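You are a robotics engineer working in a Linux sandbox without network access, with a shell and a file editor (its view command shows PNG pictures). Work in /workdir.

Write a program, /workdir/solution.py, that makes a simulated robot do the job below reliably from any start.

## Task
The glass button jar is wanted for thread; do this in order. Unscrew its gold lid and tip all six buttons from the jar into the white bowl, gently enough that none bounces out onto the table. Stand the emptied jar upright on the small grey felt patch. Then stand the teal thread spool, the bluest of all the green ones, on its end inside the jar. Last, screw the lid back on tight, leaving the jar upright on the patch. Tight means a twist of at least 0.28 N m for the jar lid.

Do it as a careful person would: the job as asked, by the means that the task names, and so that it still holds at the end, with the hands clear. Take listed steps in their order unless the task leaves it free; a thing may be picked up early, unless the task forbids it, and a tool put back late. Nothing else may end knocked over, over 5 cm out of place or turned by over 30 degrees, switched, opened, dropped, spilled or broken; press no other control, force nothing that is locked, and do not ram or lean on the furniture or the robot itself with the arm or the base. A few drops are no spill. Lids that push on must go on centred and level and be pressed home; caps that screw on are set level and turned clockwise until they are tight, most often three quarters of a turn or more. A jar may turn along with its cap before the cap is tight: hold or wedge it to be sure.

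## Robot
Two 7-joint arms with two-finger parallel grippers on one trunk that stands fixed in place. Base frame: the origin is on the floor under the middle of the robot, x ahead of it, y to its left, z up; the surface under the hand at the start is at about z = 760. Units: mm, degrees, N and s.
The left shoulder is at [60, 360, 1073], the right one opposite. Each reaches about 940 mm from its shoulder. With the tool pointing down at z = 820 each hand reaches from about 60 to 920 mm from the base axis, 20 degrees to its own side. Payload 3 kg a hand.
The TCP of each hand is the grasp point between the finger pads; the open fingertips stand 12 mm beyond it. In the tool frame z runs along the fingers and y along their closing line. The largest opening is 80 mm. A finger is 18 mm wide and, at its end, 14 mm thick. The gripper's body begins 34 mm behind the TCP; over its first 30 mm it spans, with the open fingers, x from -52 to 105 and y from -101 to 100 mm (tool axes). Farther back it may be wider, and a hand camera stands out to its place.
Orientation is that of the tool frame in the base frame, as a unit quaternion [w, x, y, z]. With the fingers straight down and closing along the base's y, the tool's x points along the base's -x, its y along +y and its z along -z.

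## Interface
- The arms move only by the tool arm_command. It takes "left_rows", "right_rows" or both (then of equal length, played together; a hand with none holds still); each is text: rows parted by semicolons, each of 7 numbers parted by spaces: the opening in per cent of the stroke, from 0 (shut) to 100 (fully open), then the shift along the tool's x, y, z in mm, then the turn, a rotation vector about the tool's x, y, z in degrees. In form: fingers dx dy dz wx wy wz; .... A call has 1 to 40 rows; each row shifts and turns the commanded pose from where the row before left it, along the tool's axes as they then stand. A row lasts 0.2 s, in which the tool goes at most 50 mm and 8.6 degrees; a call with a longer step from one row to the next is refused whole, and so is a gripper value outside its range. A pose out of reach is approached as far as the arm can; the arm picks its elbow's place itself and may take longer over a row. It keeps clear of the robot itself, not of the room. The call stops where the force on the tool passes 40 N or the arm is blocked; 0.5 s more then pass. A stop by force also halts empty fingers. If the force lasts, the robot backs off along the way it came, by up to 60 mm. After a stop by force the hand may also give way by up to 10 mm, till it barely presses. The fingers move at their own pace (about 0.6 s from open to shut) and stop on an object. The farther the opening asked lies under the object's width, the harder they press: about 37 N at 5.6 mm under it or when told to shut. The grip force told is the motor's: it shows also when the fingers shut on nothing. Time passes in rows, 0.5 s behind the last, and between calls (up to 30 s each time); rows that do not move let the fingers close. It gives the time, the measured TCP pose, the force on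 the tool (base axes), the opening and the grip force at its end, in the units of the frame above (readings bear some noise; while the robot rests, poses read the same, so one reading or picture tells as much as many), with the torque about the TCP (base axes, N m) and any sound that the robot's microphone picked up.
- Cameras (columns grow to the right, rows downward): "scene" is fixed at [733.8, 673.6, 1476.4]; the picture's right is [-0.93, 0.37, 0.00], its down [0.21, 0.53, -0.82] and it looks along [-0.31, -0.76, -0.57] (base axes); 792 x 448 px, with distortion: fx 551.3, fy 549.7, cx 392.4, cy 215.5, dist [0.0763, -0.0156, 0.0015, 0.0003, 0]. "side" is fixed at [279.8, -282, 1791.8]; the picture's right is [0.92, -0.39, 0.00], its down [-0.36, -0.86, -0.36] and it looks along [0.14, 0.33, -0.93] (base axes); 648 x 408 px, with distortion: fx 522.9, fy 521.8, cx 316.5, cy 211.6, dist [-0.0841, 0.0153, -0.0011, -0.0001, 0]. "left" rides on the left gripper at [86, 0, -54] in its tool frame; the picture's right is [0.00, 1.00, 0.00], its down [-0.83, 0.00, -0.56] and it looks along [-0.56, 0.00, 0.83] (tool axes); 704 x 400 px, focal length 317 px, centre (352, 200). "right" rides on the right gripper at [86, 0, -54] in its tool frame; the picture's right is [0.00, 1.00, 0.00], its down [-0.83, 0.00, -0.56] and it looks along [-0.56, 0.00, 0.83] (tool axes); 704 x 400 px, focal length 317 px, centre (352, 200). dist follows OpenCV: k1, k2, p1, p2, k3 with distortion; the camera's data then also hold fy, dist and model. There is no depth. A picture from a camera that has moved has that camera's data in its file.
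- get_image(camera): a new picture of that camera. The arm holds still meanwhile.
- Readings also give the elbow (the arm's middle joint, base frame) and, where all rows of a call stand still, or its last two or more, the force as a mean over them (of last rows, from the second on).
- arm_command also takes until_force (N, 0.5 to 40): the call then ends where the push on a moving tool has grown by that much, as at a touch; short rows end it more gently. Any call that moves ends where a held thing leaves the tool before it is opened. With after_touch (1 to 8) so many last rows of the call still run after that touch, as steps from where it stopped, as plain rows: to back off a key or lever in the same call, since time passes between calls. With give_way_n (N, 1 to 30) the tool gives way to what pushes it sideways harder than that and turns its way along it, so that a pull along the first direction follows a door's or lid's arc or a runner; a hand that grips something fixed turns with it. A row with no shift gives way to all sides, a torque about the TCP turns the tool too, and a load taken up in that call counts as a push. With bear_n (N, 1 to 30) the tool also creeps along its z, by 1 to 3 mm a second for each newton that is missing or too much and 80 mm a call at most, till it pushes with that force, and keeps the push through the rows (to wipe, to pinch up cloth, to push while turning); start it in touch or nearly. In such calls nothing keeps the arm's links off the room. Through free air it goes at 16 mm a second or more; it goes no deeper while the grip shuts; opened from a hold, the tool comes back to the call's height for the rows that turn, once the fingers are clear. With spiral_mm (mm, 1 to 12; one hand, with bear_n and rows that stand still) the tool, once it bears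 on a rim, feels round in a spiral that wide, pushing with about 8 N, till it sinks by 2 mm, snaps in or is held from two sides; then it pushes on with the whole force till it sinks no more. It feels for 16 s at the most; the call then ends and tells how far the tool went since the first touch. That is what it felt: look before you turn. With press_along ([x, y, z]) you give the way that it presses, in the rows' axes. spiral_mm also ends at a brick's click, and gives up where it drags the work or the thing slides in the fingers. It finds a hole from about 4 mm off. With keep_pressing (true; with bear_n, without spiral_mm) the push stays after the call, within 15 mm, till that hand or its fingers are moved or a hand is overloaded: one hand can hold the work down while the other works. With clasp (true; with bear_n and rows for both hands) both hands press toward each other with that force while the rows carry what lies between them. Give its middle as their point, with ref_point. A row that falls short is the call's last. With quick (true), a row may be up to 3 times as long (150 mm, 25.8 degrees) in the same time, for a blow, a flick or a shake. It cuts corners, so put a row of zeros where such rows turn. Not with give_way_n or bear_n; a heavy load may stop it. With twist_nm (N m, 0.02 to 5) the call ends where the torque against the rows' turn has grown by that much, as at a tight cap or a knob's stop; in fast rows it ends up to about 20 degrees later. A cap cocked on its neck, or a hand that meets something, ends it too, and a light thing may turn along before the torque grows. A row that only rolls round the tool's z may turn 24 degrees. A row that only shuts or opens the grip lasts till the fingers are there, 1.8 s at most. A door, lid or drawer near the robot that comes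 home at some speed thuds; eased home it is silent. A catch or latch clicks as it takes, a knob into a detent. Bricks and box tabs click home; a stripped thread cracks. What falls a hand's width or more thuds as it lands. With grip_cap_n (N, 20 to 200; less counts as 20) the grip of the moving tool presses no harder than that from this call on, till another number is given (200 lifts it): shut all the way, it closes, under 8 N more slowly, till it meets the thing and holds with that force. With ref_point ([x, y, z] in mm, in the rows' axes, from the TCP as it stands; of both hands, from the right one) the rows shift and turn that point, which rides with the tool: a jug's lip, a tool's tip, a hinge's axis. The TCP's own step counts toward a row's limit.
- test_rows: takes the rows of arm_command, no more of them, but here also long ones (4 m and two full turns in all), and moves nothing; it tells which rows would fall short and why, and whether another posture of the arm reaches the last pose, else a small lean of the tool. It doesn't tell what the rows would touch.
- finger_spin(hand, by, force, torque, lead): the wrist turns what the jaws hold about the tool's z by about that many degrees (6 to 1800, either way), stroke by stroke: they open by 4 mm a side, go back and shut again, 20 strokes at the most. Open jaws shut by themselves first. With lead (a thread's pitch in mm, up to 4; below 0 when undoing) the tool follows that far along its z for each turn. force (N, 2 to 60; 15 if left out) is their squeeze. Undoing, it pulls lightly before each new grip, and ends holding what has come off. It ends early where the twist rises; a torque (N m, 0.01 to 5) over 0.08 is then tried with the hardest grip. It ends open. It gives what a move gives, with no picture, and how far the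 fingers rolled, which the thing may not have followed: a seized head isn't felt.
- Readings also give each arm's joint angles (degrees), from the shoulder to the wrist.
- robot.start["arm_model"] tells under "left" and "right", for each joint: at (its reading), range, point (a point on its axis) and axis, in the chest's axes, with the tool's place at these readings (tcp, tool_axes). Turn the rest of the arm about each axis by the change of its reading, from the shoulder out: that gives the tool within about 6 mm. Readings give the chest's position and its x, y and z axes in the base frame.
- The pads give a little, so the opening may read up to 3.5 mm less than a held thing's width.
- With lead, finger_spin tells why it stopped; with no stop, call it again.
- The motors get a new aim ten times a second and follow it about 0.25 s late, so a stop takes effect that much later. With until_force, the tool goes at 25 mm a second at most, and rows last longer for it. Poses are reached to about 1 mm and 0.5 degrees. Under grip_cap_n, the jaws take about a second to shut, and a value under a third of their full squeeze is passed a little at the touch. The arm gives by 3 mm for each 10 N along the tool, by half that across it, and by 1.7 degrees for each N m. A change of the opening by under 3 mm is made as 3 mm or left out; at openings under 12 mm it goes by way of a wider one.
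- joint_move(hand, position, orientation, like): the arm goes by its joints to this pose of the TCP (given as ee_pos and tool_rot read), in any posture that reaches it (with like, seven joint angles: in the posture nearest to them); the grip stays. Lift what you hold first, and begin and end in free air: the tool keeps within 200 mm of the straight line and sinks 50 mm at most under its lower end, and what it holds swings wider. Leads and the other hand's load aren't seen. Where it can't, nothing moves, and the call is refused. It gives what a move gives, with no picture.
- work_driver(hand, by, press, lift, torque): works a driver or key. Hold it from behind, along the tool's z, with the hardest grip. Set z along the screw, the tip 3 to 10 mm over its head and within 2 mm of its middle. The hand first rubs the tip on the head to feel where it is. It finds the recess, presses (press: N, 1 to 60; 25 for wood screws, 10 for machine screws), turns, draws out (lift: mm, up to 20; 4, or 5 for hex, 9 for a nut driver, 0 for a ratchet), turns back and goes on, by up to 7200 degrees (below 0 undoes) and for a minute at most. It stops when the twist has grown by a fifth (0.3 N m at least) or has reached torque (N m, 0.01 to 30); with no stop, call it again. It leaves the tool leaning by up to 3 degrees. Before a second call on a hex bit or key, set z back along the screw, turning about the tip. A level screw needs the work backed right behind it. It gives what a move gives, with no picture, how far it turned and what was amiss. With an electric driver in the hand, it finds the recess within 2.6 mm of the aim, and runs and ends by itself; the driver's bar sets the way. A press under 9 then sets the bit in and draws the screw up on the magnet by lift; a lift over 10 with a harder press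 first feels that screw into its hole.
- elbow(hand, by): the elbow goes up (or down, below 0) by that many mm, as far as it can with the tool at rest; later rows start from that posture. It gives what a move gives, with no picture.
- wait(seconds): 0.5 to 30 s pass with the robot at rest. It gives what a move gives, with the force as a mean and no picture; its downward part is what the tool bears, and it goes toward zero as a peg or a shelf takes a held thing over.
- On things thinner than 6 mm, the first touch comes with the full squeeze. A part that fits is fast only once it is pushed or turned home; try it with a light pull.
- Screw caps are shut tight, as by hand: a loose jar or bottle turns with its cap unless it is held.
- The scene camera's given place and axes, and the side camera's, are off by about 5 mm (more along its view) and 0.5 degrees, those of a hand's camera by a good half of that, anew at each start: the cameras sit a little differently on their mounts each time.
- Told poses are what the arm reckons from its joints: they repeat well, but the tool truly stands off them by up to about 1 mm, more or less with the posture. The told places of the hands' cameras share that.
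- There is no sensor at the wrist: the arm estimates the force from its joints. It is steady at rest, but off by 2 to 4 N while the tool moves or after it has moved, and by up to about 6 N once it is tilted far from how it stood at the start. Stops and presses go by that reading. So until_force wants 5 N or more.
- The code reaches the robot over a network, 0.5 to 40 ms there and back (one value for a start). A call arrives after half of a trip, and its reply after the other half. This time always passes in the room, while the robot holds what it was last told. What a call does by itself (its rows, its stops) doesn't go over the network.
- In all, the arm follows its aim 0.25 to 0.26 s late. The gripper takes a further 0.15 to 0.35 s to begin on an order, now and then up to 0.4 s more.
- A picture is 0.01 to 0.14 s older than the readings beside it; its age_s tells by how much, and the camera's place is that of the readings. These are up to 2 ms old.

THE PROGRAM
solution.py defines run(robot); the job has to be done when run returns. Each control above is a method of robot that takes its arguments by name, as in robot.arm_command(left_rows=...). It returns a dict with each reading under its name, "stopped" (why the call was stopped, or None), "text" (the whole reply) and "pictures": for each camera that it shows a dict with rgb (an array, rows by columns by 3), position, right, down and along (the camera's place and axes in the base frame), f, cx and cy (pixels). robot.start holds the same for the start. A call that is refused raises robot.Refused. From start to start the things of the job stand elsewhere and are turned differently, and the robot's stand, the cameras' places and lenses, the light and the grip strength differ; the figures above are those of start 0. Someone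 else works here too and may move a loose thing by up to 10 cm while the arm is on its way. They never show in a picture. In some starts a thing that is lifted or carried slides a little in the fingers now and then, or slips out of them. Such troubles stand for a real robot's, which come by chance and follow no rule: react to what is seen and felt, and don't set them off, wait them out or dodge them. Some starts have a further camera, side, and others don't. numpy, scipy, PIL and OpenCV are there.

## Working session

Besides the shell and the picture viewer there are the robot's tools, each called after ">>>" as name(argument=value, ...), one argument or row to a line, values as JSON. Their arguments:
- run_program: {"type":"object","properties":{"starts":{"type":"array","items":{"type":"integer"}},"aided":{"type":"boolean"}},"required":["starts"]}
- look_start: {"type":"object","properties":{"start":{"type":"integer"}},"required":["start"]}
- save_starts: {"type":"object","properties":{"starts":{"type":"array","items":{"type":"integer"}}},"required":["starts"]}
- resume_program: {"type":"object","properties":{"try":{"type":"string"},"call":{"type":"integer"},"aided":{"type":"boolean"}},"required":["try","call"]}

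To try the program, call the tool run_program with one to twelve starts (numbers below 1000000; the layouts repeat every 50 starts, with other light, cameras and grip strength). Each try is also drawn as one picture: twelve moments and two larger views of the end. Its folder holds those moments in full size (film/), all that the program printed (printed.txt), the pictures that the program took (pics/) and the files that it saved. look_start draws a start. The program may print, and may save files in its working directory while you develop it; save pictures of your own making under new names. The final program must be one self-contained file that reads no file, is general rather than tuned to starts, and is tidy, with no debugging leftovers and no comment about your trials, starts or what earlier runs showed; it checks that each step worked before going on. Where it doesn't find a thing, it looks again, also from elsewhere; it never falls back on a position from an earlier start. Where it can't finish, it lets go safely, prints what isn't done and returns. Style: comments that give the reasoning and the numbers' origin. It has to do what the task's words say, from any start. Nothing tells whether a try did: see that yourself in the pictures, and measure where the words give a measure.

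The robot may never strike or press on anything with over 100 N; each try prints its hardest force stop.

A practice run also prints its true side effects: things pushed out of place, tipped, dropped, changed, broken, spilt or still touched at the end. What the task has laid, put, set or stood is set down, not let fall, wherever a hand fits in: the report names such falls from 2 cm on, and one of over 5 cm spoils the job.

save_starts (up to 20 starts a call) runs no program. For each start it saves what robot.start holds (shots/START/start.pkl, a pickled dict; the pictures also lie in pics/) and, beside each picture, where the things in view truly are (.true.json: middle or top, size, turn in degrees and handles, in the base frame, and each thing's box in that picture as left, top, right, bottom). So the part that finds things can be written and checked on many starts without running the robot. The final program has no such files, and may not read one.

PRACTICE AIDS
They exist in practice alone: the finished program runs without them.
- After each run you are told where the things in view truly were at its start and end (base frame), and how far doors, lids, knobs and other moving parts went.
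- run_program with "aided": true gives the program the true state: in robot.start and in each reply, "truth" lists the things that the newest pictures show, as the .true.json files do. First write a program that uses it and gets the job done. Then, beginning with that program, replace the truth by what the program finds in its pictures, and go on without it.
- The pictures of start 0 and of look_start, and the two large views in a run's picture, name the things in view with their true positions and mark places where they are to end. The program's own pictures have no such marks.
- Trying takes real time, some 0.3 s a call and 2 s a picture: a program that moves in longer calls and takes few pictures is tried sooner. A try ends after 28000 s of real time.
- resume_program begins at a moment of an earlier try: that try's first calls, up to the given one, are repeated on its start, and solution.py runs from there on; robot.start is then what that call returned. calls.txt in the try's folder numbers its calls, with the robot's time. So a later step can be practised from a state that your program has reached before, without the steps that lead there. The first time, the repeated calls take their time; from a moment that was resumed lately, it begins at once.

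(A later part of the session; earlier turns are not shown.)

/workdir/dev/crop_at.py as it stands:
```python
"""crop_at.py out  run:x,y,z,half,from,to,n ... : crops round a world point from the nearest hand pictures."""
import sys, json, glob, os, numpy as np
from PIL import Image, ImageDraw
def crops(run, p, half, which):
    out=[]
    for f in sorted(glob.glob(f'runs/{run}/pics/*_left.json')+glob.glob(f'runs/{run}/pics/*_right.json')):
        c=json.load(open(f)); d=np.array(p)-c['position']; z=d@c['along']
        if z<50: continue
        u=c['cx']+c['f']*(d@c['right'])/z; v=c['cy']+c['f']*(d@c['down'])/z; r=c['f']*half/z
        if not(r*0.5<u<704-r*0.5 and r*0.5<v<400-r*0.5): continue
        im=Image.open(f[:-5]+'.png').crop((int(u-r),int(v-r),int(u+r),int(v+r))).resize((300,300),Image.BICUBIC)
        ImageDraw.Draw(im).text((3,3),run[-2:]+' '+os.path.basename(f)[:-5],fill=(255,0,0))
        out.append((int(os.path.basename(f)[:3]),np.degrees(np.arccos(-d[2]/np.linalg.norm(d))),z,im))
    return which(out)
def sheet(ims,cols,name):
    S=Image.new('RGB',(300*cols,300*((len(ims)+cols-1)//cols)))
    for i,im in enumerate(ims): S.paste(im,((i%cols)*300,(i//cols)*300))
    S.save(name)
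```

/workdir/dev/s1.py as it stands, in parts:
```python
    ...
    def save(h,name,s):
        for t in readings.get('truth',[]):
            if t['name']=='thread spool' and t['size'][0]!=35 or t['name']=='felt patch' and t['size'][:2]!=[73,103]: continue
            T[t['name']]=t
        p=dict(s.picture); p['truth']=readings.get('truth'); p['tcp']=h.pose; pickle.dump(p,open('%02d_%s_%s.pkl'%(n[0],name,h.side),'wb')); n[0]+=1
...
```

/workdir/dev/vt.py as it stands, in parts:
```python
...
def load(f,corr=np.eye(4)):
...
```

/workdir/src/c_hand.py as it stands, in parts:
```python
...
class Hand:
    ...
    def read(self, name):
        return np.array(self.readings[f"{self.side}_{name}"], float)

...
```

View /tmp/chk1.png

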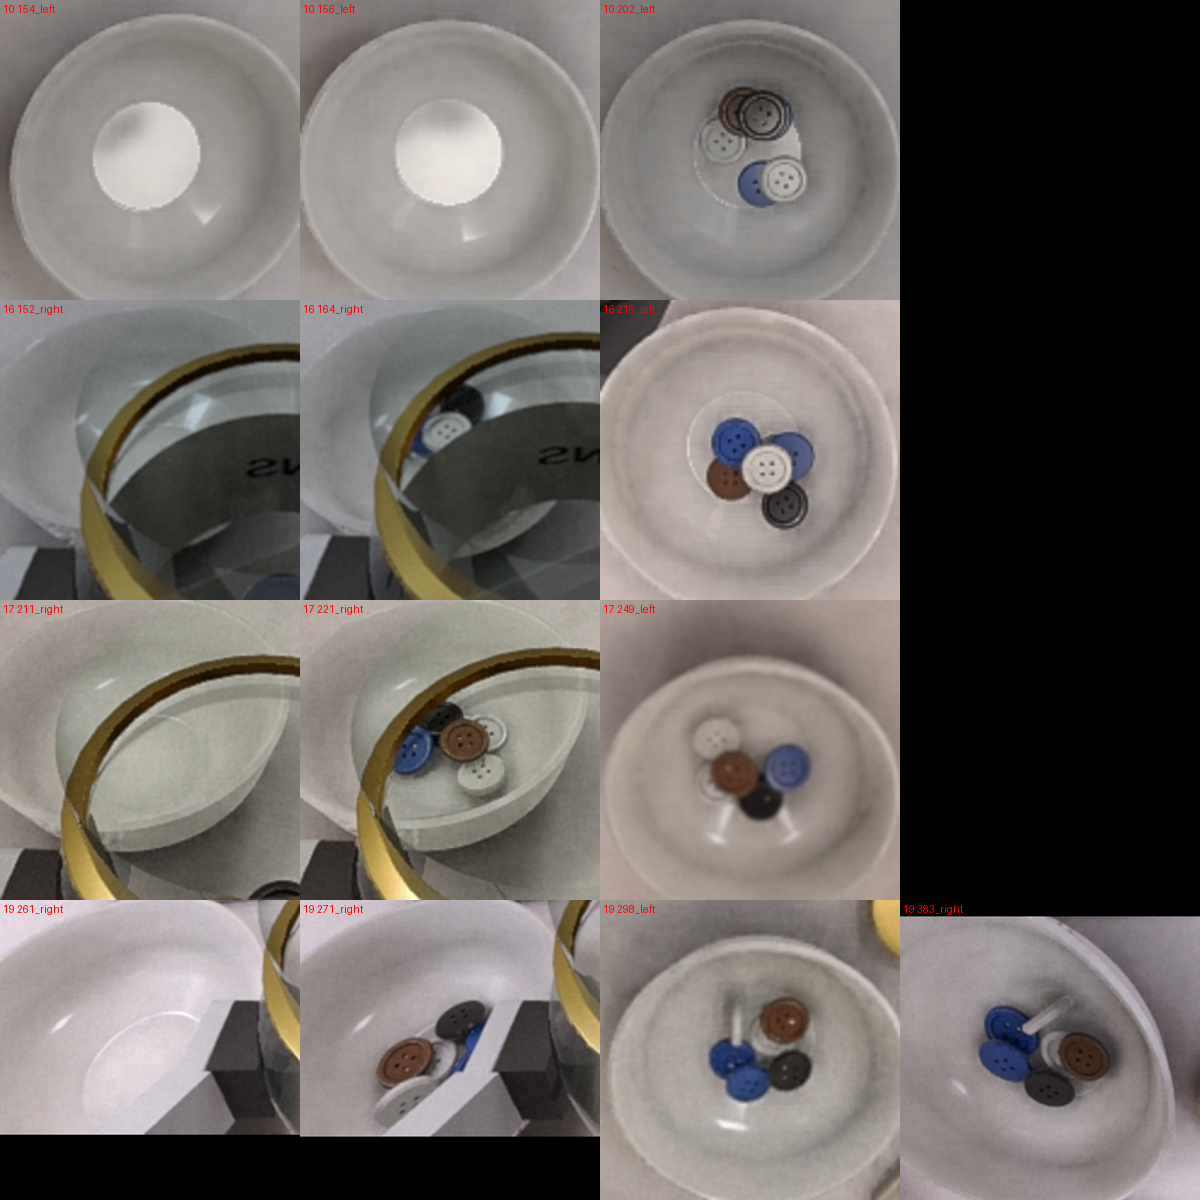

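```bash
cd /workdir && cat > /tmp/chk.py <<'EOF'
exec(open('dev/crop_at.py').read())
ims=[]
for run,p,n,j in (('099_start410',(439,125,772),(202,334),(377,465,800)),('099_start416',(295,-28,772),(216,192),(298,335,800)),('099_start417',(335,-142,772),(249,221),(364,198,800))):
    a=crops(run,p,34,lambda o:[x[3] for x in o if x[0] in n])
    def pick(o):
        print(run,[(n,round(s),round(z)) for n,s,z,_ in o if s<20 and z<300])
        o=[x for x in o if x[0]>150 and x[1]<5 and x[2]<300]
        return [o[0][3],o[-1][3]]
    b=crops(run,j,50,pick)
    ims+=a+[Image.new('RGB',(300,300))]*(2-len(a))+b
sheet(ims,4,'/tmp/chk1.png')
EOF
python3 /tmp/chk.py; sed -n 655,790p src/f_job.py
```

```text
099_start410 [(52, 1, 248), (176, 17, 248), (195, 14, 249), (197, 11, 225), (199, 2, 212), (204, 14, 250), (206, 10, 224), (208, 11, 224), (210, 1, 258), (279, 1, 259), (281, 10, 228), (318, 12, 229), (320, 12, 228), (322, 8, 262), (324, 8, 226), (326, 8, 226), (328, 8, 263), (330, 8, 226), (399, 18, 232), (401, 18, 232), (403, 8, 253), (405, 9, 224), (495, 14, 249), (497, 12, 221), (518, 14, 249), (520, 10, 224)]
099_start416 [(48, 0, 247), (210, 14, 246), (212, 11, 228), (214, 1, 211), (218, 14, 246), (220, 11, 228), (222, 11, 228), (224, 1, 258), (289, 1, 258), (291, 11, 228), (293, 11, 228), (295, 0, 258), (297, 11, 228), (377, 14, 247), (379, 11, 228)]
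099_start417 [(225, 18, 249), (243, 13, 249), (245, 11, 224), (247, 1, 213), (251, 13, 249), (253, 11, 224), (255, 11, 224), (257, 0, 259), (324, 1, 259), (326, 1, 230), (328, 1, 229), (330, 1, 258), (332, 1, 230), (415, 13, 249), (417, 11, 225)]
            ends = [spool_hold(*(T @ held)[:3, [3, 2]].T) for T in goals]
            costs = {i: cost for cost, i, _ in hand.rank([[backed(T, 75), T] for T in ends], load=NO_LOAD)}
            bias += [costs.get(i, 30) for i in range(len(goals))]
        self.set_down(hand, goals[hand.reach(paths, bias=bias)])
        hand.shift(80 * Z)

    # ---- step 2: the buttons go into the bowl

    def pour(self):
        holder = self.holder
        if holder.cargo != "jar":
            self.see_bowl()
            holds = self.plan_hold(())
            self.rest(self.worker)
            self.hold_jar(holds)
        self.rest(self.worker)
        self.lift_jar()
        doubt = True
        for _ in range(4):
            way, carry = self.plan_pour()
            holder.go(*carry, step=18, twist=5)
            if self.tip(way, doubt):
                return
            was = self.bowl
            self.see_bowl()
            self.rest(self.worker)
            doubt = apart(self.bowl, was) > 10   # if it is where it was, the holder just can't see it
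        raise Trouble("the bowl does not stay in its place")

    def tip(self, way, doubt):
        """Tip the jar out and right it again. Tells whether that was done.

        Up to 90 degrees the buttons stay in, and the holder's camera checks the bowl past the jar.
        From there it goes at 7 degrees a second, so that they start to slide on a slight slope.
        """
        holder = self.holder
        for stage, end, twist in ((0, 6, 5), (6, 9, 5), (9, 17, 1.5)):
            shot = self.see_jar_in_hand()
            holder.hide_load(shot)
            bowl, _ = find_bowl(shot, self.bowl, 15, least=0.3)
            if bowl is not None:
                self.set_bowl(bowl[:3, 3])
            poses = pouring(self.bowl, *way, holder.held)
            if not self.jar_is_firm() or (bowl is None and doubt):
                if stage:
                    holder.go(*poses[stage::-1], step=20, twist=7)
                if not self.jar_is_firm():
                    raise Trouble("the jar slid in the fingers")
                return False
            holder.go(*poses[stage + 1:end + 1], step=3 * twist, twist=twist)
        holder.go(*poses[:-5:-1], *poses[-3:], twist=5)   # rocking back and forth frees a jam in the neck
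        holder.go(*poses[::-1], step=20, twist=7)
        self.see_jar_in_hand()
        return True

    def plan_pour(self):
        """The handiest direction and roll for tipping, and the way to where the tipping begins."""
        holder = self.holder
        ways = [(h, roll) for h in range(-180, 180, 20) for roll in (-75, -50, -25, 0, 25, 50, 75)]
        tips = [pouring(self.bowl, *way, holder.held) for way in ways]
        # The gripper keeps the mouth 3 cm higher in some rolls than in others; a short fall is gentler.
        falls = [np.mean([(T @ holder.held @ (0, 0, JAR_H, 1))[2] for T in tip[10:15]]) - TABLE for tip in tips]
        ways, costs, paths = zip(*[(way, cost + fall / 10, path + tip[1:]) for way, tip, fall in zip(ways, tips, falls)
                                   for cost, path in self.level_paths(holder, tip[:1])])
        clear = []
        for cost, i, postures in holder.rank(paths, True, costs, skip=("bowl",)):
            # Jar and arm must keep off the bowl on their way there; only when tipped may the jar dip in.
            carry = len(densify([holder.pose, *paths[i][:4]], 45, 12))
            cost += holder.strain(postures[None, 1:carry])[0] / 2
            if np.isfinite(cost + holder.strain(postures[None, carry:], load=NO_LOAD)[0]):
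                clear.append((cost, i))
        for _, i in sorted(clear):
            if holder.can_follow(paths[i]):
                return ways[i], paths[i][:4]
        raise Trouble("no way to pour from this hold")

    # ---- step 3: the jar stands on the felt

    def felt_places(self):
        """The felt's middle, or a place along it if only that lets both hands work there later."""
        middle, along = self.felt[:3, 3], self.felt[:3, 0]
        places = (middle, middle + 14 * along, middle - 14 * along)   # the jar has 19 mm to spare that way
        return next(([p] for p in places if self.holds(p, CLOSING)), [middle])

    def check_empty(self):
        """Look straight down into the jar on the felt, and tip it again if a button stayed in."""
        for again in range(3):
            if again:
                self.pour()
            self.jar_to_felt()
            if not buttons_in(self.worker.look(self.jar + LID_TOP * Z, 150, (0,)), self.jar):
                break
        else:
            self.flaws.append("something still showed in the jar after it was tipped three times")
        self.check_bowl()

    def check_bowl(self):
        """Buttons should show in the bowl and none beside it. A spill can't be undone, only told."""
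        for _ in range(2):
            self.see_bowl()
            self.shot.shown[self.shot.cover(JAR_SHAPE + self.jar)] = 0
            spots = dark_spots(self.shot, self.bowl, 160)
            outside = [p for p in spots if apart(p, self.bowl) > BOWL_R + 15 and apart(p, self.lid) > LID_R + 25
                       and not self.on_felt(p, -15) and self.world.bare[cell_of(p)] > 30]
            if len(outside) > 40:   # one button covers about 70 points of the grid
                break
            if (apart(spots, self.bowl) < BOWL_R).sum() >= 40:
                return
            self.blind["bowl"].append(self.shot.place)   # a lamp's glare can pale them, so look from elsewhere
        self.flaws.append("not all buttons seem to lie in the bowl")

    def jar_to_felt(self):
        holder = self.holder
        for inset in (29, 29, 29, 26, 20):   # its foot has a radius of 29 mm; at last, most of it has to do
            self.see_felt()
            if holder.cargo != "jar":
                self.see_jar()
                if self.on_felt(self.jar, inset):
                    return
                self.shift_jar([self.felt[:3, 3]] if self.capped else self.felt_places())
                continue
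            self.rest(self.worker)
            if not (self.carry_jar(holder, self.felt_places())
                    or self.carry_jar(holder, self.workplaces(self.felt[:3, 3]))
                    or self.carry_jar(holder, self.free_spots(holder.pose[:3, 3], JAR_R + 20))):
                raise Trouble("nowhere to stand the jar")
            self.release_jar()
            self.rest(holder)
        raise Trouble("the jar is not on the felt")

    # ---- step 4: the spool stands in the jar

    def spool_grips(self):
        """Holds on the spool as it lies or stands: (tool pose, spool pose, fit for the jar).

        A hold fit for the jar is on the end that will be the top. The spool's z points to that end.
```

View /tmp/chk1.png

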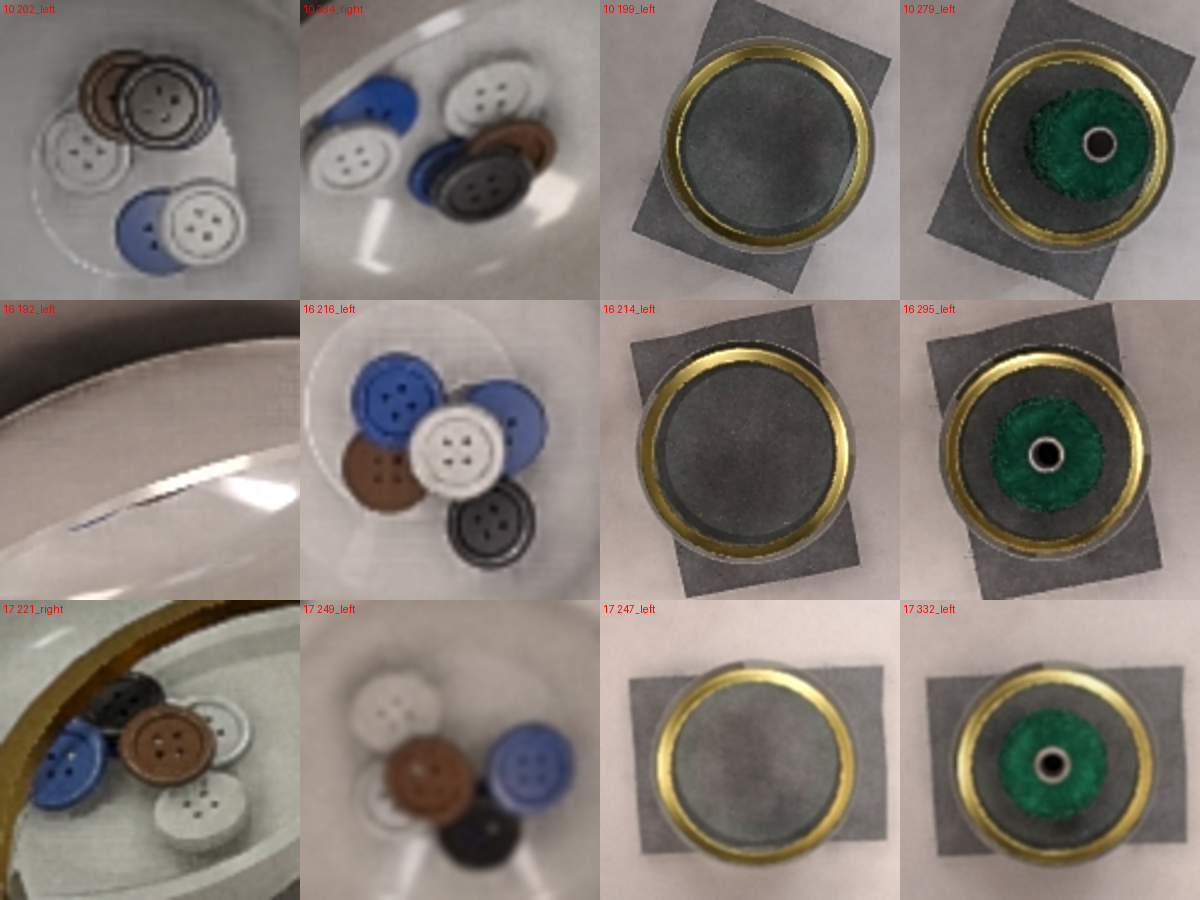

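```bash
cd /workdir && cat > /tmp/chk.py <<'EOF'
exec(open('dev/crop_at.py').read())
ims=crops('099_start410',(377,465,820),50,lambda o:[x[3] for x in o if x[0] in (322,328,403,405)])
ims+=crops('099_start419',(628,-114,772),190,lambda o:[x[3] for x in o if x[0] in (187,238,298)])
sheet(ims,4,'/tmp/chk1.png')
EOF
python3 /tmp/chk.py; cat lg; grep -n "met something" -B14 -A3 src/*.py | sed -n 1,60p; head -c 600 runs/099_start417/calls.txt
```

```text
#!/bin/bash
# ./lg RUN FROMCALL TOCALL [extra grep -v pattern]
awk -v a=${2:-0} -v b=${3:-9999} '$1+0>=a && $1+0<=b' /workdir/runs/$1*/log.txt | grep -v "\.rank\|_travel\|  rest \|${4:-fit_outline}" | sed 's/  */ /g; s/ -> None//; s/ arr//g; s/\.00//g; s/\[ /[/g; s/ \]/]/g; s/z\[0 0 100\]//g' | cut -c1-150
src/f_job.py-339-
src/f_job.py-340-    def take(self, hand, name, T, balls, width):
src/f_job.py-341-        """Shut the fingers on a thing at the pose T, and from now on plan with it in the hand."""
src/f_job.py-342-        hand.shut_on(width)
src/f_job.py-343-        if not hand.holds(width):
src/f_job.py-344-            raise Trouble(f"the {name} is not in the fingers")
src/f_job.py-345-        hand.held = np.linalg.inv(hand.pose) @ T
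src/f_job.py-346-        hand.held[1, 3] = 0   # the fingers have centred it between them
src/f_job.py-347-        hand.load, hand.width, hand.cargo = carried(hand.held, balls), width, name
src/f_job.py-348-        self.world.things.pop(name, None)
src/f_job.py-349-
src/f_job.py-350-    def descend(self, hand, T, spare=1.0):
src/f_job.py-351-        """Feel down onto a hold. Something in the way ends that well short of it."""
src/f_job.py-352-        if hand.feel(T, step=4) and np.linalg.norm(hand.pose[:3, 3] - T[:3, 3]) > spare:
src/f_job.py:353:            raise Trouble(f"the {hand.side} hand met something")
src/f_job.py-354-        if np.linalg.norm(hand.pose[:3, 3] - T[:3, 3]) < 4 and spare <= 1:
src/f_job.py-355-            hand.go(T)
src/f_job.py-356-
--
src/f_job.py-454-        holder.fingers(80)
src/f_job.py-455-        for hold in holds[:4]:
src/f_job.py-456-            path = side_approach(self.jar, hold.heading)
src/f_job.py-457-            if holder.try_travel(hold.postures[0], path[0]) and holder.can_follow(path[1:]):
src/f_job.py-458-                break
src/f_job.py-459-        else:
src/f_job.py-460-            raise Trouble("the jar cannot be held")
src/f_job.py-461-        # The open fingers have 8 mm to spare on each side, so look once more at each stage.
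src/f_job.py-462-        for back in (75, 40, 0):
src/f_job.py-463-            T = self.jar_in(holder.shoot(), self.jar, 60)
src/f_job.py-464-            if T is None or apart(T[:3, 3], self.jar) > 30:
src/f_job.py-465-                raise Trouble("the jar is no longer where it was")
src/f_job.py-466-            self.set_jar(T[:3, 3])
src/f_job.py-467-            if back and holder.feel(side_hold(self.jar, hold.heading, back), step=5, force=10):
src/f_job.py:468:                raise Trouble(f"the {holder.side} hand met something on the table")
src/f_job.py-469-        self.hold = hold
src/f_job.py-470-        self.descend(holder, side_hold(self.jar, hold.heading))
src/f_job.py-471-        self.take(holder, "jar", pose(self.jar), JAR_BALLS, 2 * JAR_R)
1 1.3 s arm_command
2 2.9 s arm_command
3 2.9 s get_image
4 3.9 s arm_command
5 3.9 s get_image
6 4.6 s arm_command
7 5.7 s arm_command
8 5.7 s get_image
9 6.7 s arm_command
10 6.7 s get_image
11 7.4 s arm_command
12 8.5 s arm_command
13 8.5 s get_image
14 9.4 s arm_command
15 9.4 s get_image
16 10.2 s arm_command
17 11.3 s arm_command
18 11.3 s get_image
19 12.2 s arm_command
20 12.2 s get_image
21 12.9 s arm_command
22 14.4 s arm_command
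23 14.4 s get_image
24 15.3 s arm_command
25 15.3 s get_image
26 16.1 s arm_command
27 17.6 s arm_command
28 17.6 s get_image
29 18.5 s arm_command
30 18.5 
```

View /tmp/chk1.png

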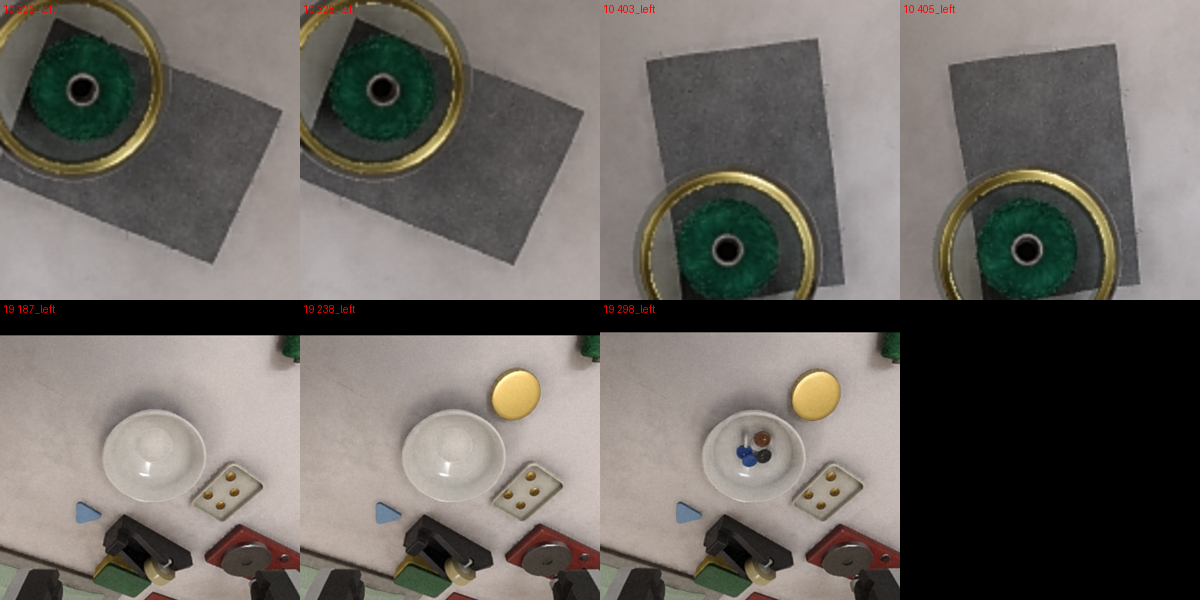

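View /workdir/runs/099_start417/film.png

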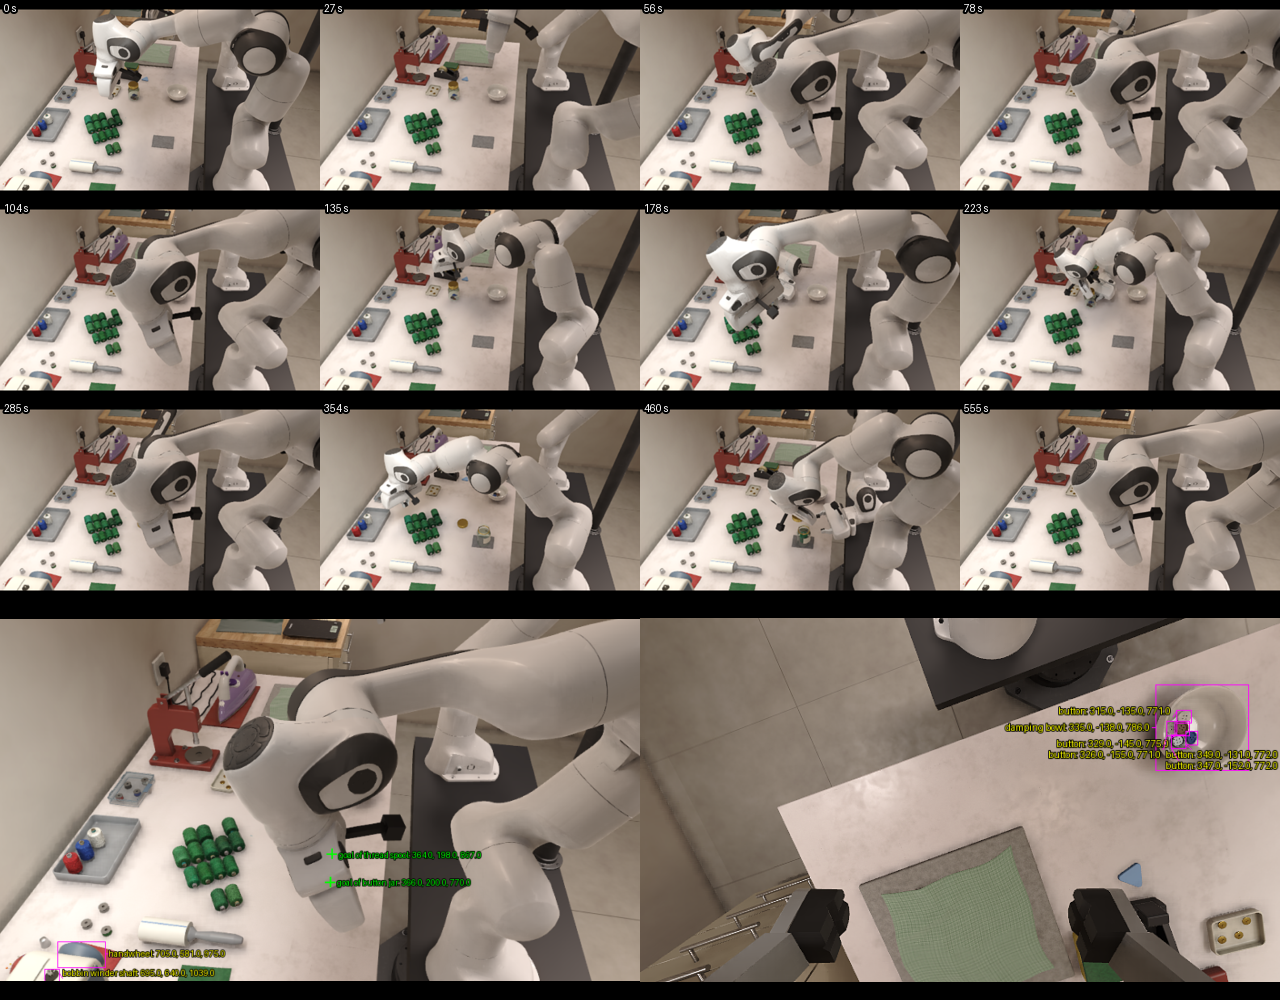

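```bash
cd /workdir && sed -n 405,472p src/f_job.py; sed -n 1236,1310p src/f_job.py; cat mk; ./mk d
```

```text
                return True
        return False

    # ---- the jar

    def holds(self, jar, strokes):
        """Ways to hold the jar from the side, best first, that leave room for one of the strokes.

        Close to the left shoulder that arm is too folded to close the jar; the hands then change
        parts. A cost over 11 means joints within a few degrees of their limits.
        """
        headings, holds = range(-180, 180, 10), []
        for holder in (self.right, self.left) if strokes is CLOSING else (self.holder,):
            worker = holder.other
            parked = worker.rank([[worker.rest_pose]], skip=("jar",))
            for cost, i, way in holder.rank([side_approach(jar, h) for h in headings], skip=("jar",),
                                            other_q=parked[0][2][0] if parked else None)[:14]:
                if way[-1][3] < np.radians(42):   # within 6 mm of full stretch the hand swerves into the jar
                    continue
                work = worker.rank([lid_work(jar + LID_TOP * Z, headings[i], *ends) for ends in strokes],
                                   bias=(0, 2.5, 4.5), skip=("jar",), other_q=way[-1], paired=True)
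                holds += [Hold(cost + more, holder, headings[i], way, strokes[k]) for more, k, _ in work[:1]]
                if not strokes:
                    holds.append(Hold(cost, holder, headings[i], way, None))
            if any(hold.cost < 7 for hold in holds):
                break
        return sorted((hold for hold in holds if hold.cost < 11 or not strokes), key=lambda hold: hold.cost)

    def plan_hold(self, strokes):
        """Look at the jar and give the ways to hold it.

        If there are none, or the lid has twice given trouble in this place, it is moved first.
        """
        self.rest(self.holder)
        self.see_jar()
        holds = self.holds(self.jar, strokes)
        if not holds or sum(apart(p, self.jar) < 30 for p, kind in self.tried if strokes and kind is strokes) > 1:
            self.shift_jar(self.workplaces(self.jar, strokes))
            self.see_jar()
            holds = self.holds(self.jar, strokes)
        if not holds:
            raise Trouble("the jar cannot be held")
        self.tried.append((self.jar, strokes))
        self.worker, self.holder = holds[0].holder.other, holds[0].holder
        return [hold for hold in holds if hold.holder is self.holder]

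    def hold_jar(self, holds):
        """Take the standing jar from the side."""
        holder = self.holder
        holder.fingers(80)
        for hold in holds[:4]:
            path = side_approach(self.jar, hold.heading)
            if holder.try_travel(hold.postures[0], path[0]) and holder.can_follow(path[1:]):
                break
        else:
            raise Trouble("the jar cannot be held")
        # The open fingers have 8 mm to spare on each side, so look once more at each stage.
        for back in (75, 40, 0):
            T = self.jar_in(holder.shoot(), self.jar, 60)
            if T is None or apart(T[:3, 3], self.jar) > 30:
                raise Trouble("the jar is no longer where it was")
            self.set_jar(T[:3, 3])
            if back and holder.feel(side_hold(self.jar, hold.heading, back), step=5, force=10):
                raise Trouble(f"the {holder.side} hand met something on the table")
        self.hold = hold
        self.descend(holder, side_hold(self.jar, hold.heading))
        self.take(holder, "jar", pose(self.jar), JAR_BALLS, 2 * JAR_R)
        self.jar = at_height((holder.pose @ holder.held)[:3, 3], self.jar[2])
        below = at_height((hand.pose @ hand.held)[:3, 3], TABLE + FELT_H)
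        self.set_down(hand, upright(hand.held, hand.pose[:3, :3], below))

    def let_go(self):
        """Put down whatever is still held and bring both hands clear."""
        lost = [hand for hand in (self.left, self.right) if hand.cargo == "jar" and not hand.loaded]
        for hand in lost:
            self.jolted = self.astray = True
            self.set_jar((hand.pose @ hand.held)[:3] @ (0, 0, JAR_H / 2, 1))
        # A hand that could not put its load down stays where it is: at rest it would tip the jar.
        acts = [self.free_worker, self.free_holder,
                *(lambda hand=hand: hand.loaded or self.rest(hand) for hand in (self.worker, self.holder))]
        for _ in range(4):   # one arm may have been in the other's way
            if all([self.attempt("letting go", act) for act in acts]):
                break
        self.worker, self.holder = self.left, self.right

    def attempt(self, name, step):
        try:
            step()
            return True
        # The last three are how a fit fails on a picture that shows nothing of use.
        except (Trouble, self.worker.robot.Refused, ValueError, IndexError, cv2.error) as trouble:
            print(f"While {name}: {trouble}")
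            return False

    def persist(self, name, step):
        """Try a step until it works, each time anew with empty hands. Tells whether it did."""
        for _ in range(8):
            if self.attempt(name, step):
                return True
            self.let_go()
            for _ in range(5):
                if self.astray and not (self.capped or self.left.cargo or self.right.cargo):
                    self.attempt("standing the jar up again", self.right_jar)
                    self.let_go()
            if self.left.cargo or self.right.cargo:
                break
        return False


def run(robot):
    job = Job(robot)
    steps = [("finding the things", job.survey), ("unscrewing the lid", job.open_jar),
             ("tipping the buttons into the bowl", job.pour), ("standing the emptied jar on the felt", job.check_empty),
             ("standing the spool in the jar", job.spool_to_jar), ("screwing the lid on", job.close_jar),
             ("leaving the jar on the felt", job.leave_jar)]
    for number, (name, step) in enumerate(steps):
        if not job.persist(name, step):
            print("Not done:", ", ".join(name for name, _ in steps[number:]))
            return
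    job.let_go()
    print("Finished, but " + " and ".join(job.flaws) if job.flaws else "Done.")
#!/bin/bash
# ./mk            final program;  ./mk d  with debug wrapper;  ./mk d STATEFILE STEP [extra.py]  resume
cd /workdir
python3 - "$@" <<'P'
import sys,glob
s='\n\n'.join(open(f).read().rstrip('\n')+'\n' for f in sorted(glob.glob('src/*.py')))
a=sys.argv[1:]
if a:
    s+=open('dev/dbg.py').read()
    if len(a)>2: s+='\nRESUME=(%r,%r)\n'%('/workdir/'+a[1],a[2])
    if len(a)>3: s+=open(a[3]).read()
    if len(a)==2: s+=open(a[1]).read()
open('solution.py','w').write(s)
compile(s,'solution.py','exec')
P
python3 -m pyflakes solution.py 2>/dev/null | grep -v "imported but\|redefinition" ; wc -l solution.py
2573 solution.py
```

```bash
cd /workdir && sed -n 50,135p runs/099_start417/calls.txt | tr '\n' ';' | sed 's/ s / /g; s/arm_command/a/g; s/get_image/IMG/g'; ls runs/099_start417/pics/*.png | sed -n 20,50p | xargs -n1 basename | tr '\n' ' '
```

```text
50 47.5 joint_move;51 49.4 joint_move;52 51.1 joint_move;53 52.6 joint_move;54 54.1 joint_move;55 55.5 joint_move;56 55.5 IMG;57 56.9 joint_move;58 58.2 joint_move;59 58.2 IMG;60 59.9 joint_move;61 61.5 joint_move;62 63.1 joint_move;63 63.1 IMG;64 65.1 joint_move;65 67.0 joint_move;66 68.7 joint_move;67 70.5 joint_move;68 70.5 IMG;69 72.6 joint_move;70 74.2 joint_move;71 74.9 a;72 76.7 joint_move;73 78.4 joint_move;74 80.1 joint_move;75 80.1 test_rows;76 80.1 IMG;77 83.1 a;78 83.8 a;79 83.8 test_rows;80 90.9 a;81 92.5 joint_move;82 94.1 joint_move;83 95.7 joint_move;84 97.6 joint_move;85 99.2 joint_move;86 99.2 IMG;87 102.0 joint_move;88 104.5 joint_move;89 105.2 a;90 106.9 joint_move;91 108.6 joint_move;92 110.3 joint_move;93 110.3 test_rows;94 110.3 IMG;95 113.6 a;96 114.3 a;97 114.3 test_rows;98 121.4 a;99 123.1 joint_move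;100 124.7 joint_move;101 126.4 joint_move;102 128.3 joint_move;103 129.9 joint_move;104 129.9 IMG;105 133.8 a;106 135.1 joint_move;107 135.1 IMG;108 136.1 a;109 138.2 a;110 138.9 a;111 141.8 a;112 142.9 a;113 143.2 test_rows;114 145.0 a;115 145.7 a;116 149.9 a;117 150.8 a;118 151.9 a;119 153.0 joint_move;120 153.0 IMG;121 155.7 joint_move;122 157.2 joint_move;123 157.9 a;124 159.6 joint_move;125 161.2 joint_move;126 162.9 joint_move;127 162.9 test_rows;128 162.9 IMG;129 166.1 a;130 166.1 IMG;131 168.1 a;132 168.1 IMG;133 170.8 a;134 171.5 a;135 174.2 a;049_left.png 051_left.png 054_left.png 056_left.png 065_right.png 068_right.png 073_right.png 079_left.png 089_right.png 102_left.png 112_right.png 124_left.png 128_left.png 143_left.png 152_right.png 154_right.png 157_right.png 167_left.png 206_right.png 211_right.png 213_right.png 215_right.png 221_right.png 225_left.png 230_right.png 243_left.png 245_left.png 247_left.png 249_left.png 251_left.png 253_left.png 
```

>>> run_program(
  starts=[417],
  aided=true,
)

```text
start 417: the program ran to its end; ended at 511 s after 341 calls; force stops 0; side effects: none; picture: runs/100_start417/film.png
truly, at the start (base frame, mm): button jar middle [576.0, -90.0, 809.0], turned -10.0 degrees; damping bowl middle [335.0, -138.0, 786.0], turned -107.0 degrees; button middle [590.0, -93.0, 766.0], turned -10.0 degrees; button middle [571.0, -77.0, 766.0], turned 30.0 degrees; button middle [567.0, -101.0, 766.0], turned 70.0 degrees; button middle [585.0, -80.0, 769.0], turned 110.0 degrees; button middle [562.0, -88.0, 769.0], turned 150.0 degrees; button middle [581.0, -103.0, 769.0], turned -170.0 degrees; felt patch middle [365.0, 198.0, 761.0], turned -88.0 degrees; thread spool middle [758.0, 139.0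, 778.0], turned 31.0 degrees; snap press lever middle [762.0, -210.0, 1070.0], turned to -0.0 degrees (shut 0.0, open 32.0); moss green thread spool middle [568.0, 278.0, 775.0], turned 34.0 degrees; forest green thread spool middle [601.0, 194.0, 775.0], turned 33.0 degrees; forest green thread spool middle [596.0, 295.0, 775.0], turned 33.0 degrees; forest green thread spool middle [628.0, 208.0, 775.0], turned 33.0 degrees; jar lid middle [576.0, -90.0, 854.0], turned -10.0 degrees
truly, at the end (base frame, mm): button jar middle [364.0, 198.0, 812.0], turned -56.0 degrees; damping bowl middle [335.0, -138.0, 786.0], turned -107.0 degrees; button middle [324.0, -131.0, 771.0], turned -73.0 degrees; button middle [352.0, -146.0, 772.0], turned -12.0 degrees; button middle [346.0, -125.0, 772.0], turned -103.0 degrees; button middle [345.0, -128.0, 769.0], turned -58.0 degrees; button middle [324.0, -149.0, 769.0], turned -131.0 degrees; button middle [347.0, -152.0, 769.0], turned 19.0 degrees; felt patch middle [366.0, 198.0, 761.0], turned -88.0 degrees; thread spool middle [364.0, 199.0, 795.0], turned 155.0 degrees; stitch length dial middle [644.0, 651.0, 978.0], turned to -20.0 degrees (shut -60.0, open 60.0); jar lid middle [364.0, 198.0, 857.0], turned 178.0 degrees; bobbin winder shaft middle [695.0, 640.0, 1039.0], turned to 0.0 degrees (shut 0.0, open 360.0); handwheel middle [705.0, 581.0, 975.0], turned to -0.0 degrees (shut 0.0, open 360.0)
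truly, parts that move: snap press lever turns from 0 (shut) to 32 (open) degrees: -0 at the start, -0 to -0 on the way, -0 at the end; press ram slides from 0 (shut) to 39 (open) mm: -0 at the start, -0 to -0 on the way, -0 at the end; handwheel turns from 0 (shut) to 360 (open) degrees: -0 at the start, -0 to -0 on the way, -0 at the end; lint roller drum turns from 0 (shut) to 360 (open) degrees: 0 at the start, 0 to 0 on the way, 0 at the end; stitch length dial turns from -60 (shut) to 60 (open) degrees: -20 at the start, -20 to -20 on the way, -20 at the end; bobbin winder shaft turns from 0 (shut) to 360 (open) degrees: 0 at the start, 0 to 0 on the way, 0 at the end
The lid is tightened to about 0.76 N m.
Done.
```

```bash
cd /workdir && ./lg 100_start417 30 130 | head -90; python3 - <<'EOF'
from PIL import Image
ims=[Image.open(f'runs/099_start417/pics/{n}_right.png') for n in ('065','068','073','089')]
S=Image.new('RGB',(1408,800))
for i,im in enumerate(ims): S.paste(im,((i%2)*704,(i//2)*400))
S.save('/tmp/chk1.png')
import json
for n in ('065','068','073','089'): print(json.load(open(f'runs/099_start417/pics/{n}_right.json')))
EOF
```

```text
 30 18.6 shot 030_survey_right.pkl
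 30 18.6 find_lid 861 [448. 259.8 760.] 480 -> T[577.5 -81.8 861.]  
 30 18.6 find_lid 861 [451.8 -260.4 760.] 480 
 30 18.6 find_lid 861 [674.1 257.6 760.] 480 -> T[581.7 -85.8 861.]  
 30 18.6 find_lid 861 [668.7 -258.8 760.] 480 -> T[576.7 -92.9 861.]  
 30 18.6 find_bowl [448. 259.8 760.] 480 -> (T[342. -128.2 760.] ,0.42) 
 30 18.6 find_bowl [451.8 -260.4 760.] 480 -> (T[333.8 -139.9 760.] ,0.68) 
 30 18.6 find_felt [448. 259.8 760.] 480 -> (T[370. 197.8 763.] ,0.68) cpu 2.2
 30 18.6 find_felt [451.8 -260.4 760.] 480 -> (T[365.8 195.6 763.] ,0.80) cpu 2.1
 30 18.6 bluest_green [448. 259.8 760.] 650 -> ([765. 140.8 785.],0.67,0.48) 
 30 18.6 bluest_green [451.8 -260.4 760.] 650 -> ([670.8 250.6 785.],0.47,0.42) 
 30 18.6 bluest_green [674.1 257.6 760.] 650 -> ([767.1 144.6 785.],0.68,0.48) 
 30 18.6 bluest_green [668.7 -258.8 760.] 650 -> ([759.7 154.2 785.],0.67,0.45) 
 30 18.6 bluest_green [841.6 260. 760.] 650 -> ([766.6 143. 785.],0.67,0.52) 
 30 18.6 bluest_green [840.4 -261.2 760.] 650 -> ([765.4 135.8 785.],0.68,0.45) 
 31 27.8 see_jar 
 34 31.6 shot 034_see_jar_left.pkl
 34 31.6 find_lid 861 [577.5 -81.8 861.] 110 [6] -> T[583.6 -93.9 856.2]  
 34 31.6 <see_jar [583.6 -93.9 760.] err [7.6 -3.9] 
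 34 31.6 calibrate left
 37 35.0 shot 037_calibrate_left.pkl
 37 35.0 find_lid 861 [583.6 -93.9 861.] 40 [6] -> T[580.6 -84.4 852.4]  
 41 40.3 shot 041_calibrate_left.pkl
 41 40.3 find_lid 861 [583.6 -93.9 861.] 40 [6] -> T[584.2 -93. 852.9]  
 44 43.7 shot 044_calibrate_left.pkl
 44 43.7 find_lid 861 [583.6 -93.9 861.] 40 [6] -> T[575.8 -95.2 850.9]  
 44 43.7 camera_correction -> (T[-0.7 -2.3 -10.6] ,0.42) 
 44 43.7 <calibrate T[-0.7 -2.3 -10.6]  
 44 43.7 see_felt 
 46 46.4 shot 046_see_felt_left.pkl
 46 46.4 find_felt [365.8 195.6 760.] 110 [583.6 -93.9 760.] T[365.8 195.6 763.]  -> (T[365.8 197.6 763.] ,0.86) 
 46 46.4 <see_felt [365.8 197.6 763.] err [0.8 -0.4] 
 46 46.4 see_bowl 
 48 48.3 shot 048_see_bowl_left.pkl
 48 48.3 find_bowl [333.8 -139.9 811.] 110 -> (T[335.3 -139.9 760.] ,0.66) 
 48 48.3 <see_bowl [335.3 -139.9 760.] err [0.3 -1.9] 
 48 48.3 see_jar 
 50 50.0 shot 050_see_jar_left.pkl
 50 50.0 find_lid 861 [583.6 -93.9 861.] 110 [6] -> T[576.7 -90.2 861.4]  
 50 50.0 <see_jar [576.7 -90.2 760.] err [0.7 -0.2] 
 52 55.2 calibrate right
 57 62.3 shot 057_calibrate_right.pkl
 57 62.3 find_lid 861 [576.7 -90.2 861.] 40 [6] -> T[578.4 -90.5 860.4]  
 60 65.0 shot 060_calibrate_right.pkl
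 60 65.0 find_lid 861 [576.7 -90.2 861.] 40 [6] -> T[577.4 -89.4 860.2]  
 63 68.4 shot 063_calibrate_right.pkl
 63 68.4 find_lid 861 [576.7 -90.2 861.] 40 [6] -> T[576.5 -90.4 860.4]  
 63 68.4 camera_correction -> (T[0.5 -0.7 -0.8] ,0.14) 
 63 68.4 <calibrate T[0.5 -0.7 -0.8]  
 66 73.7 open_jar 
 66 73.7 plan_hold ((-40,40),(-50,10),(-50,-10))
 66 73.7 see_jar 
 69 78.6 shot 069_see_jar_left.pkl
 69 78.6 find_lid 861 [576.7 -90.2 861.] 110 [6] -> T[576.6 -90.1 861.5]  
 69 78.6 <see_jar [576.6 -90.1 760.] err [0.6 -0.1] 
 69 78.6 holds [576.6 -90.1 760.] ((-40,40),(-50,10),(-50,-10))
 69 78.6 <holds -> () 
 69 78.6 workplaces [576.6 -90.1 760.] ((-40,40),(-50,10),(-50,-10))
 69 78.6 holds [485. -45. 760.] ((-40,40),(-50,10),(-50,-10))
 69 78.6 <holds -> ([5],[5],[5]) 
 69 78.6 holds [425. -40. 760.] ((-40,40),(-50,10),(-50,-10))
 69 78.6 <holds -> ([5],[5],[5]) 
 69 78.6 holds [460. 10. 760.] ((-40,40),(-50,10),(-50,-10))
 69 78.6 <holds -> [6] 
 69 78.6 holds [480. -105. 760.] ((-40,40),(-50,10),(-50,-10))
 69 78.6 <holds -> () 
 69 78.6 holds [525. 0. 760.] ((-40,40),(-50,10),(-50,-10))
 69 78.6 <holds -> [7] 
 69 78.6 holds [580. -25. 760.] ((-40,40),(-50,10),(-50,-10))
 69 78.6 <holds -> [6] 
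 69 78.6 holds [535. -130. 760.] ((-40,40),(-50,10),(-50,-10))
 69 78.6 <holds -> () 
 69 78.6 holds [500. 55. 760.] ((-40,40),(-50,10),(-50,-10))
 69 78.6 <holds -> [8] 
 69 78.6 holds [400. 15. 760.] ((-40,40),(-50,10),(-50,-10))
 69 78.6 <holds -> [8] 
 69 78.6 <workplaces -> ([580. -25. 760.],[525. 0. 760.],[500. 55. 760.]) 
 69 78.6 shift_jar ([580. -25. 760.],[525. 0. 760.],[500. 55. 760.])
 70 84.5 left.fingers 80 opening 80.0 
 72 85.8 shot 072_shift_jar_left.pkl
 72 85.8 find_lid 861 [576.6 -90.1 760.] 60 [6] -> T[576.7 -90.3 861.8]  
 73 86.8 descend left T[576.5 -90. 862.] z[9 -15 -98]
 74 88.9 left.feel T[576.5 -90. 862.] z[9 -15 -98] -> False T[577.3 -90.7 862.5] z[9 -15 -98] 
 75 89.6 take left jar T[576.7 -90.3 760.]  54
 77 94.0 carry_jar left ([580. -25. 760.],[525. 0. 760.],[500. 55. 760.])
 79 96.2 set_down left T[579.8 -24.7 861.6] z[9 -15 -98]
 81 101.4 STOP arm_command stopped in row 19 (left hand): the force on the tool changed by as much as was asked; the commanded pose now lies on the ro
 81 101.4 left.feel T[579.8 -24.7 846.6] z[9 -15 -98] -> True T[581.5 -25.4 861.6] z[9 -15 -99] 
 82 102.5 left.fingers 79 opening 78.9 
 82 102.5 <carry_jar -> True 
{'position': [577.6, -89.8, 1006.5], 'right': [-0.6413, 0.7673, 0.0019], 'down': [0.7604, 0.6352, 0.1347], 'along': [0.1021, 0.0878, -0.9909], 'f': 317.1, 'cx': 352.0, 'cy': 200.0, 'age_s': 0.04}
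{'position': [578.3, -91.3, 1006.9], 'right': [-0.8631, -0.5051, -0.0023], 'down': [-0.5006, 0.8549, 0.1363], 'along': [-0.0669, 0.1189, -0.9906], 'f': 317.1, 'cx': 352.0, 'cy': 200.0, 'age_s': 0.032}
{'position': [540.7, -57.3, 997.9], 'right': [0.6471, 0.7625, -0.0027], 'down': [0.6742, -0.5705, 0.4691], 'along': [0.3562, -0.3053, -0.8831], 'f': 317.1, 'cx': 352.0, 'cy': 200.0, 'age_s': 0.027}
{'position': [517.5, -196.1, 965.6], 'right': [0.8665, -0.4991, -0.0033], 'down': [-0.3372, -0.5808, -0.741], 'along': [0.3679, 0.6432, -0.6716], 'f': 317.1, 'cx': 352.0, 'cy': 200.0, 'age_s': 0.025}
```

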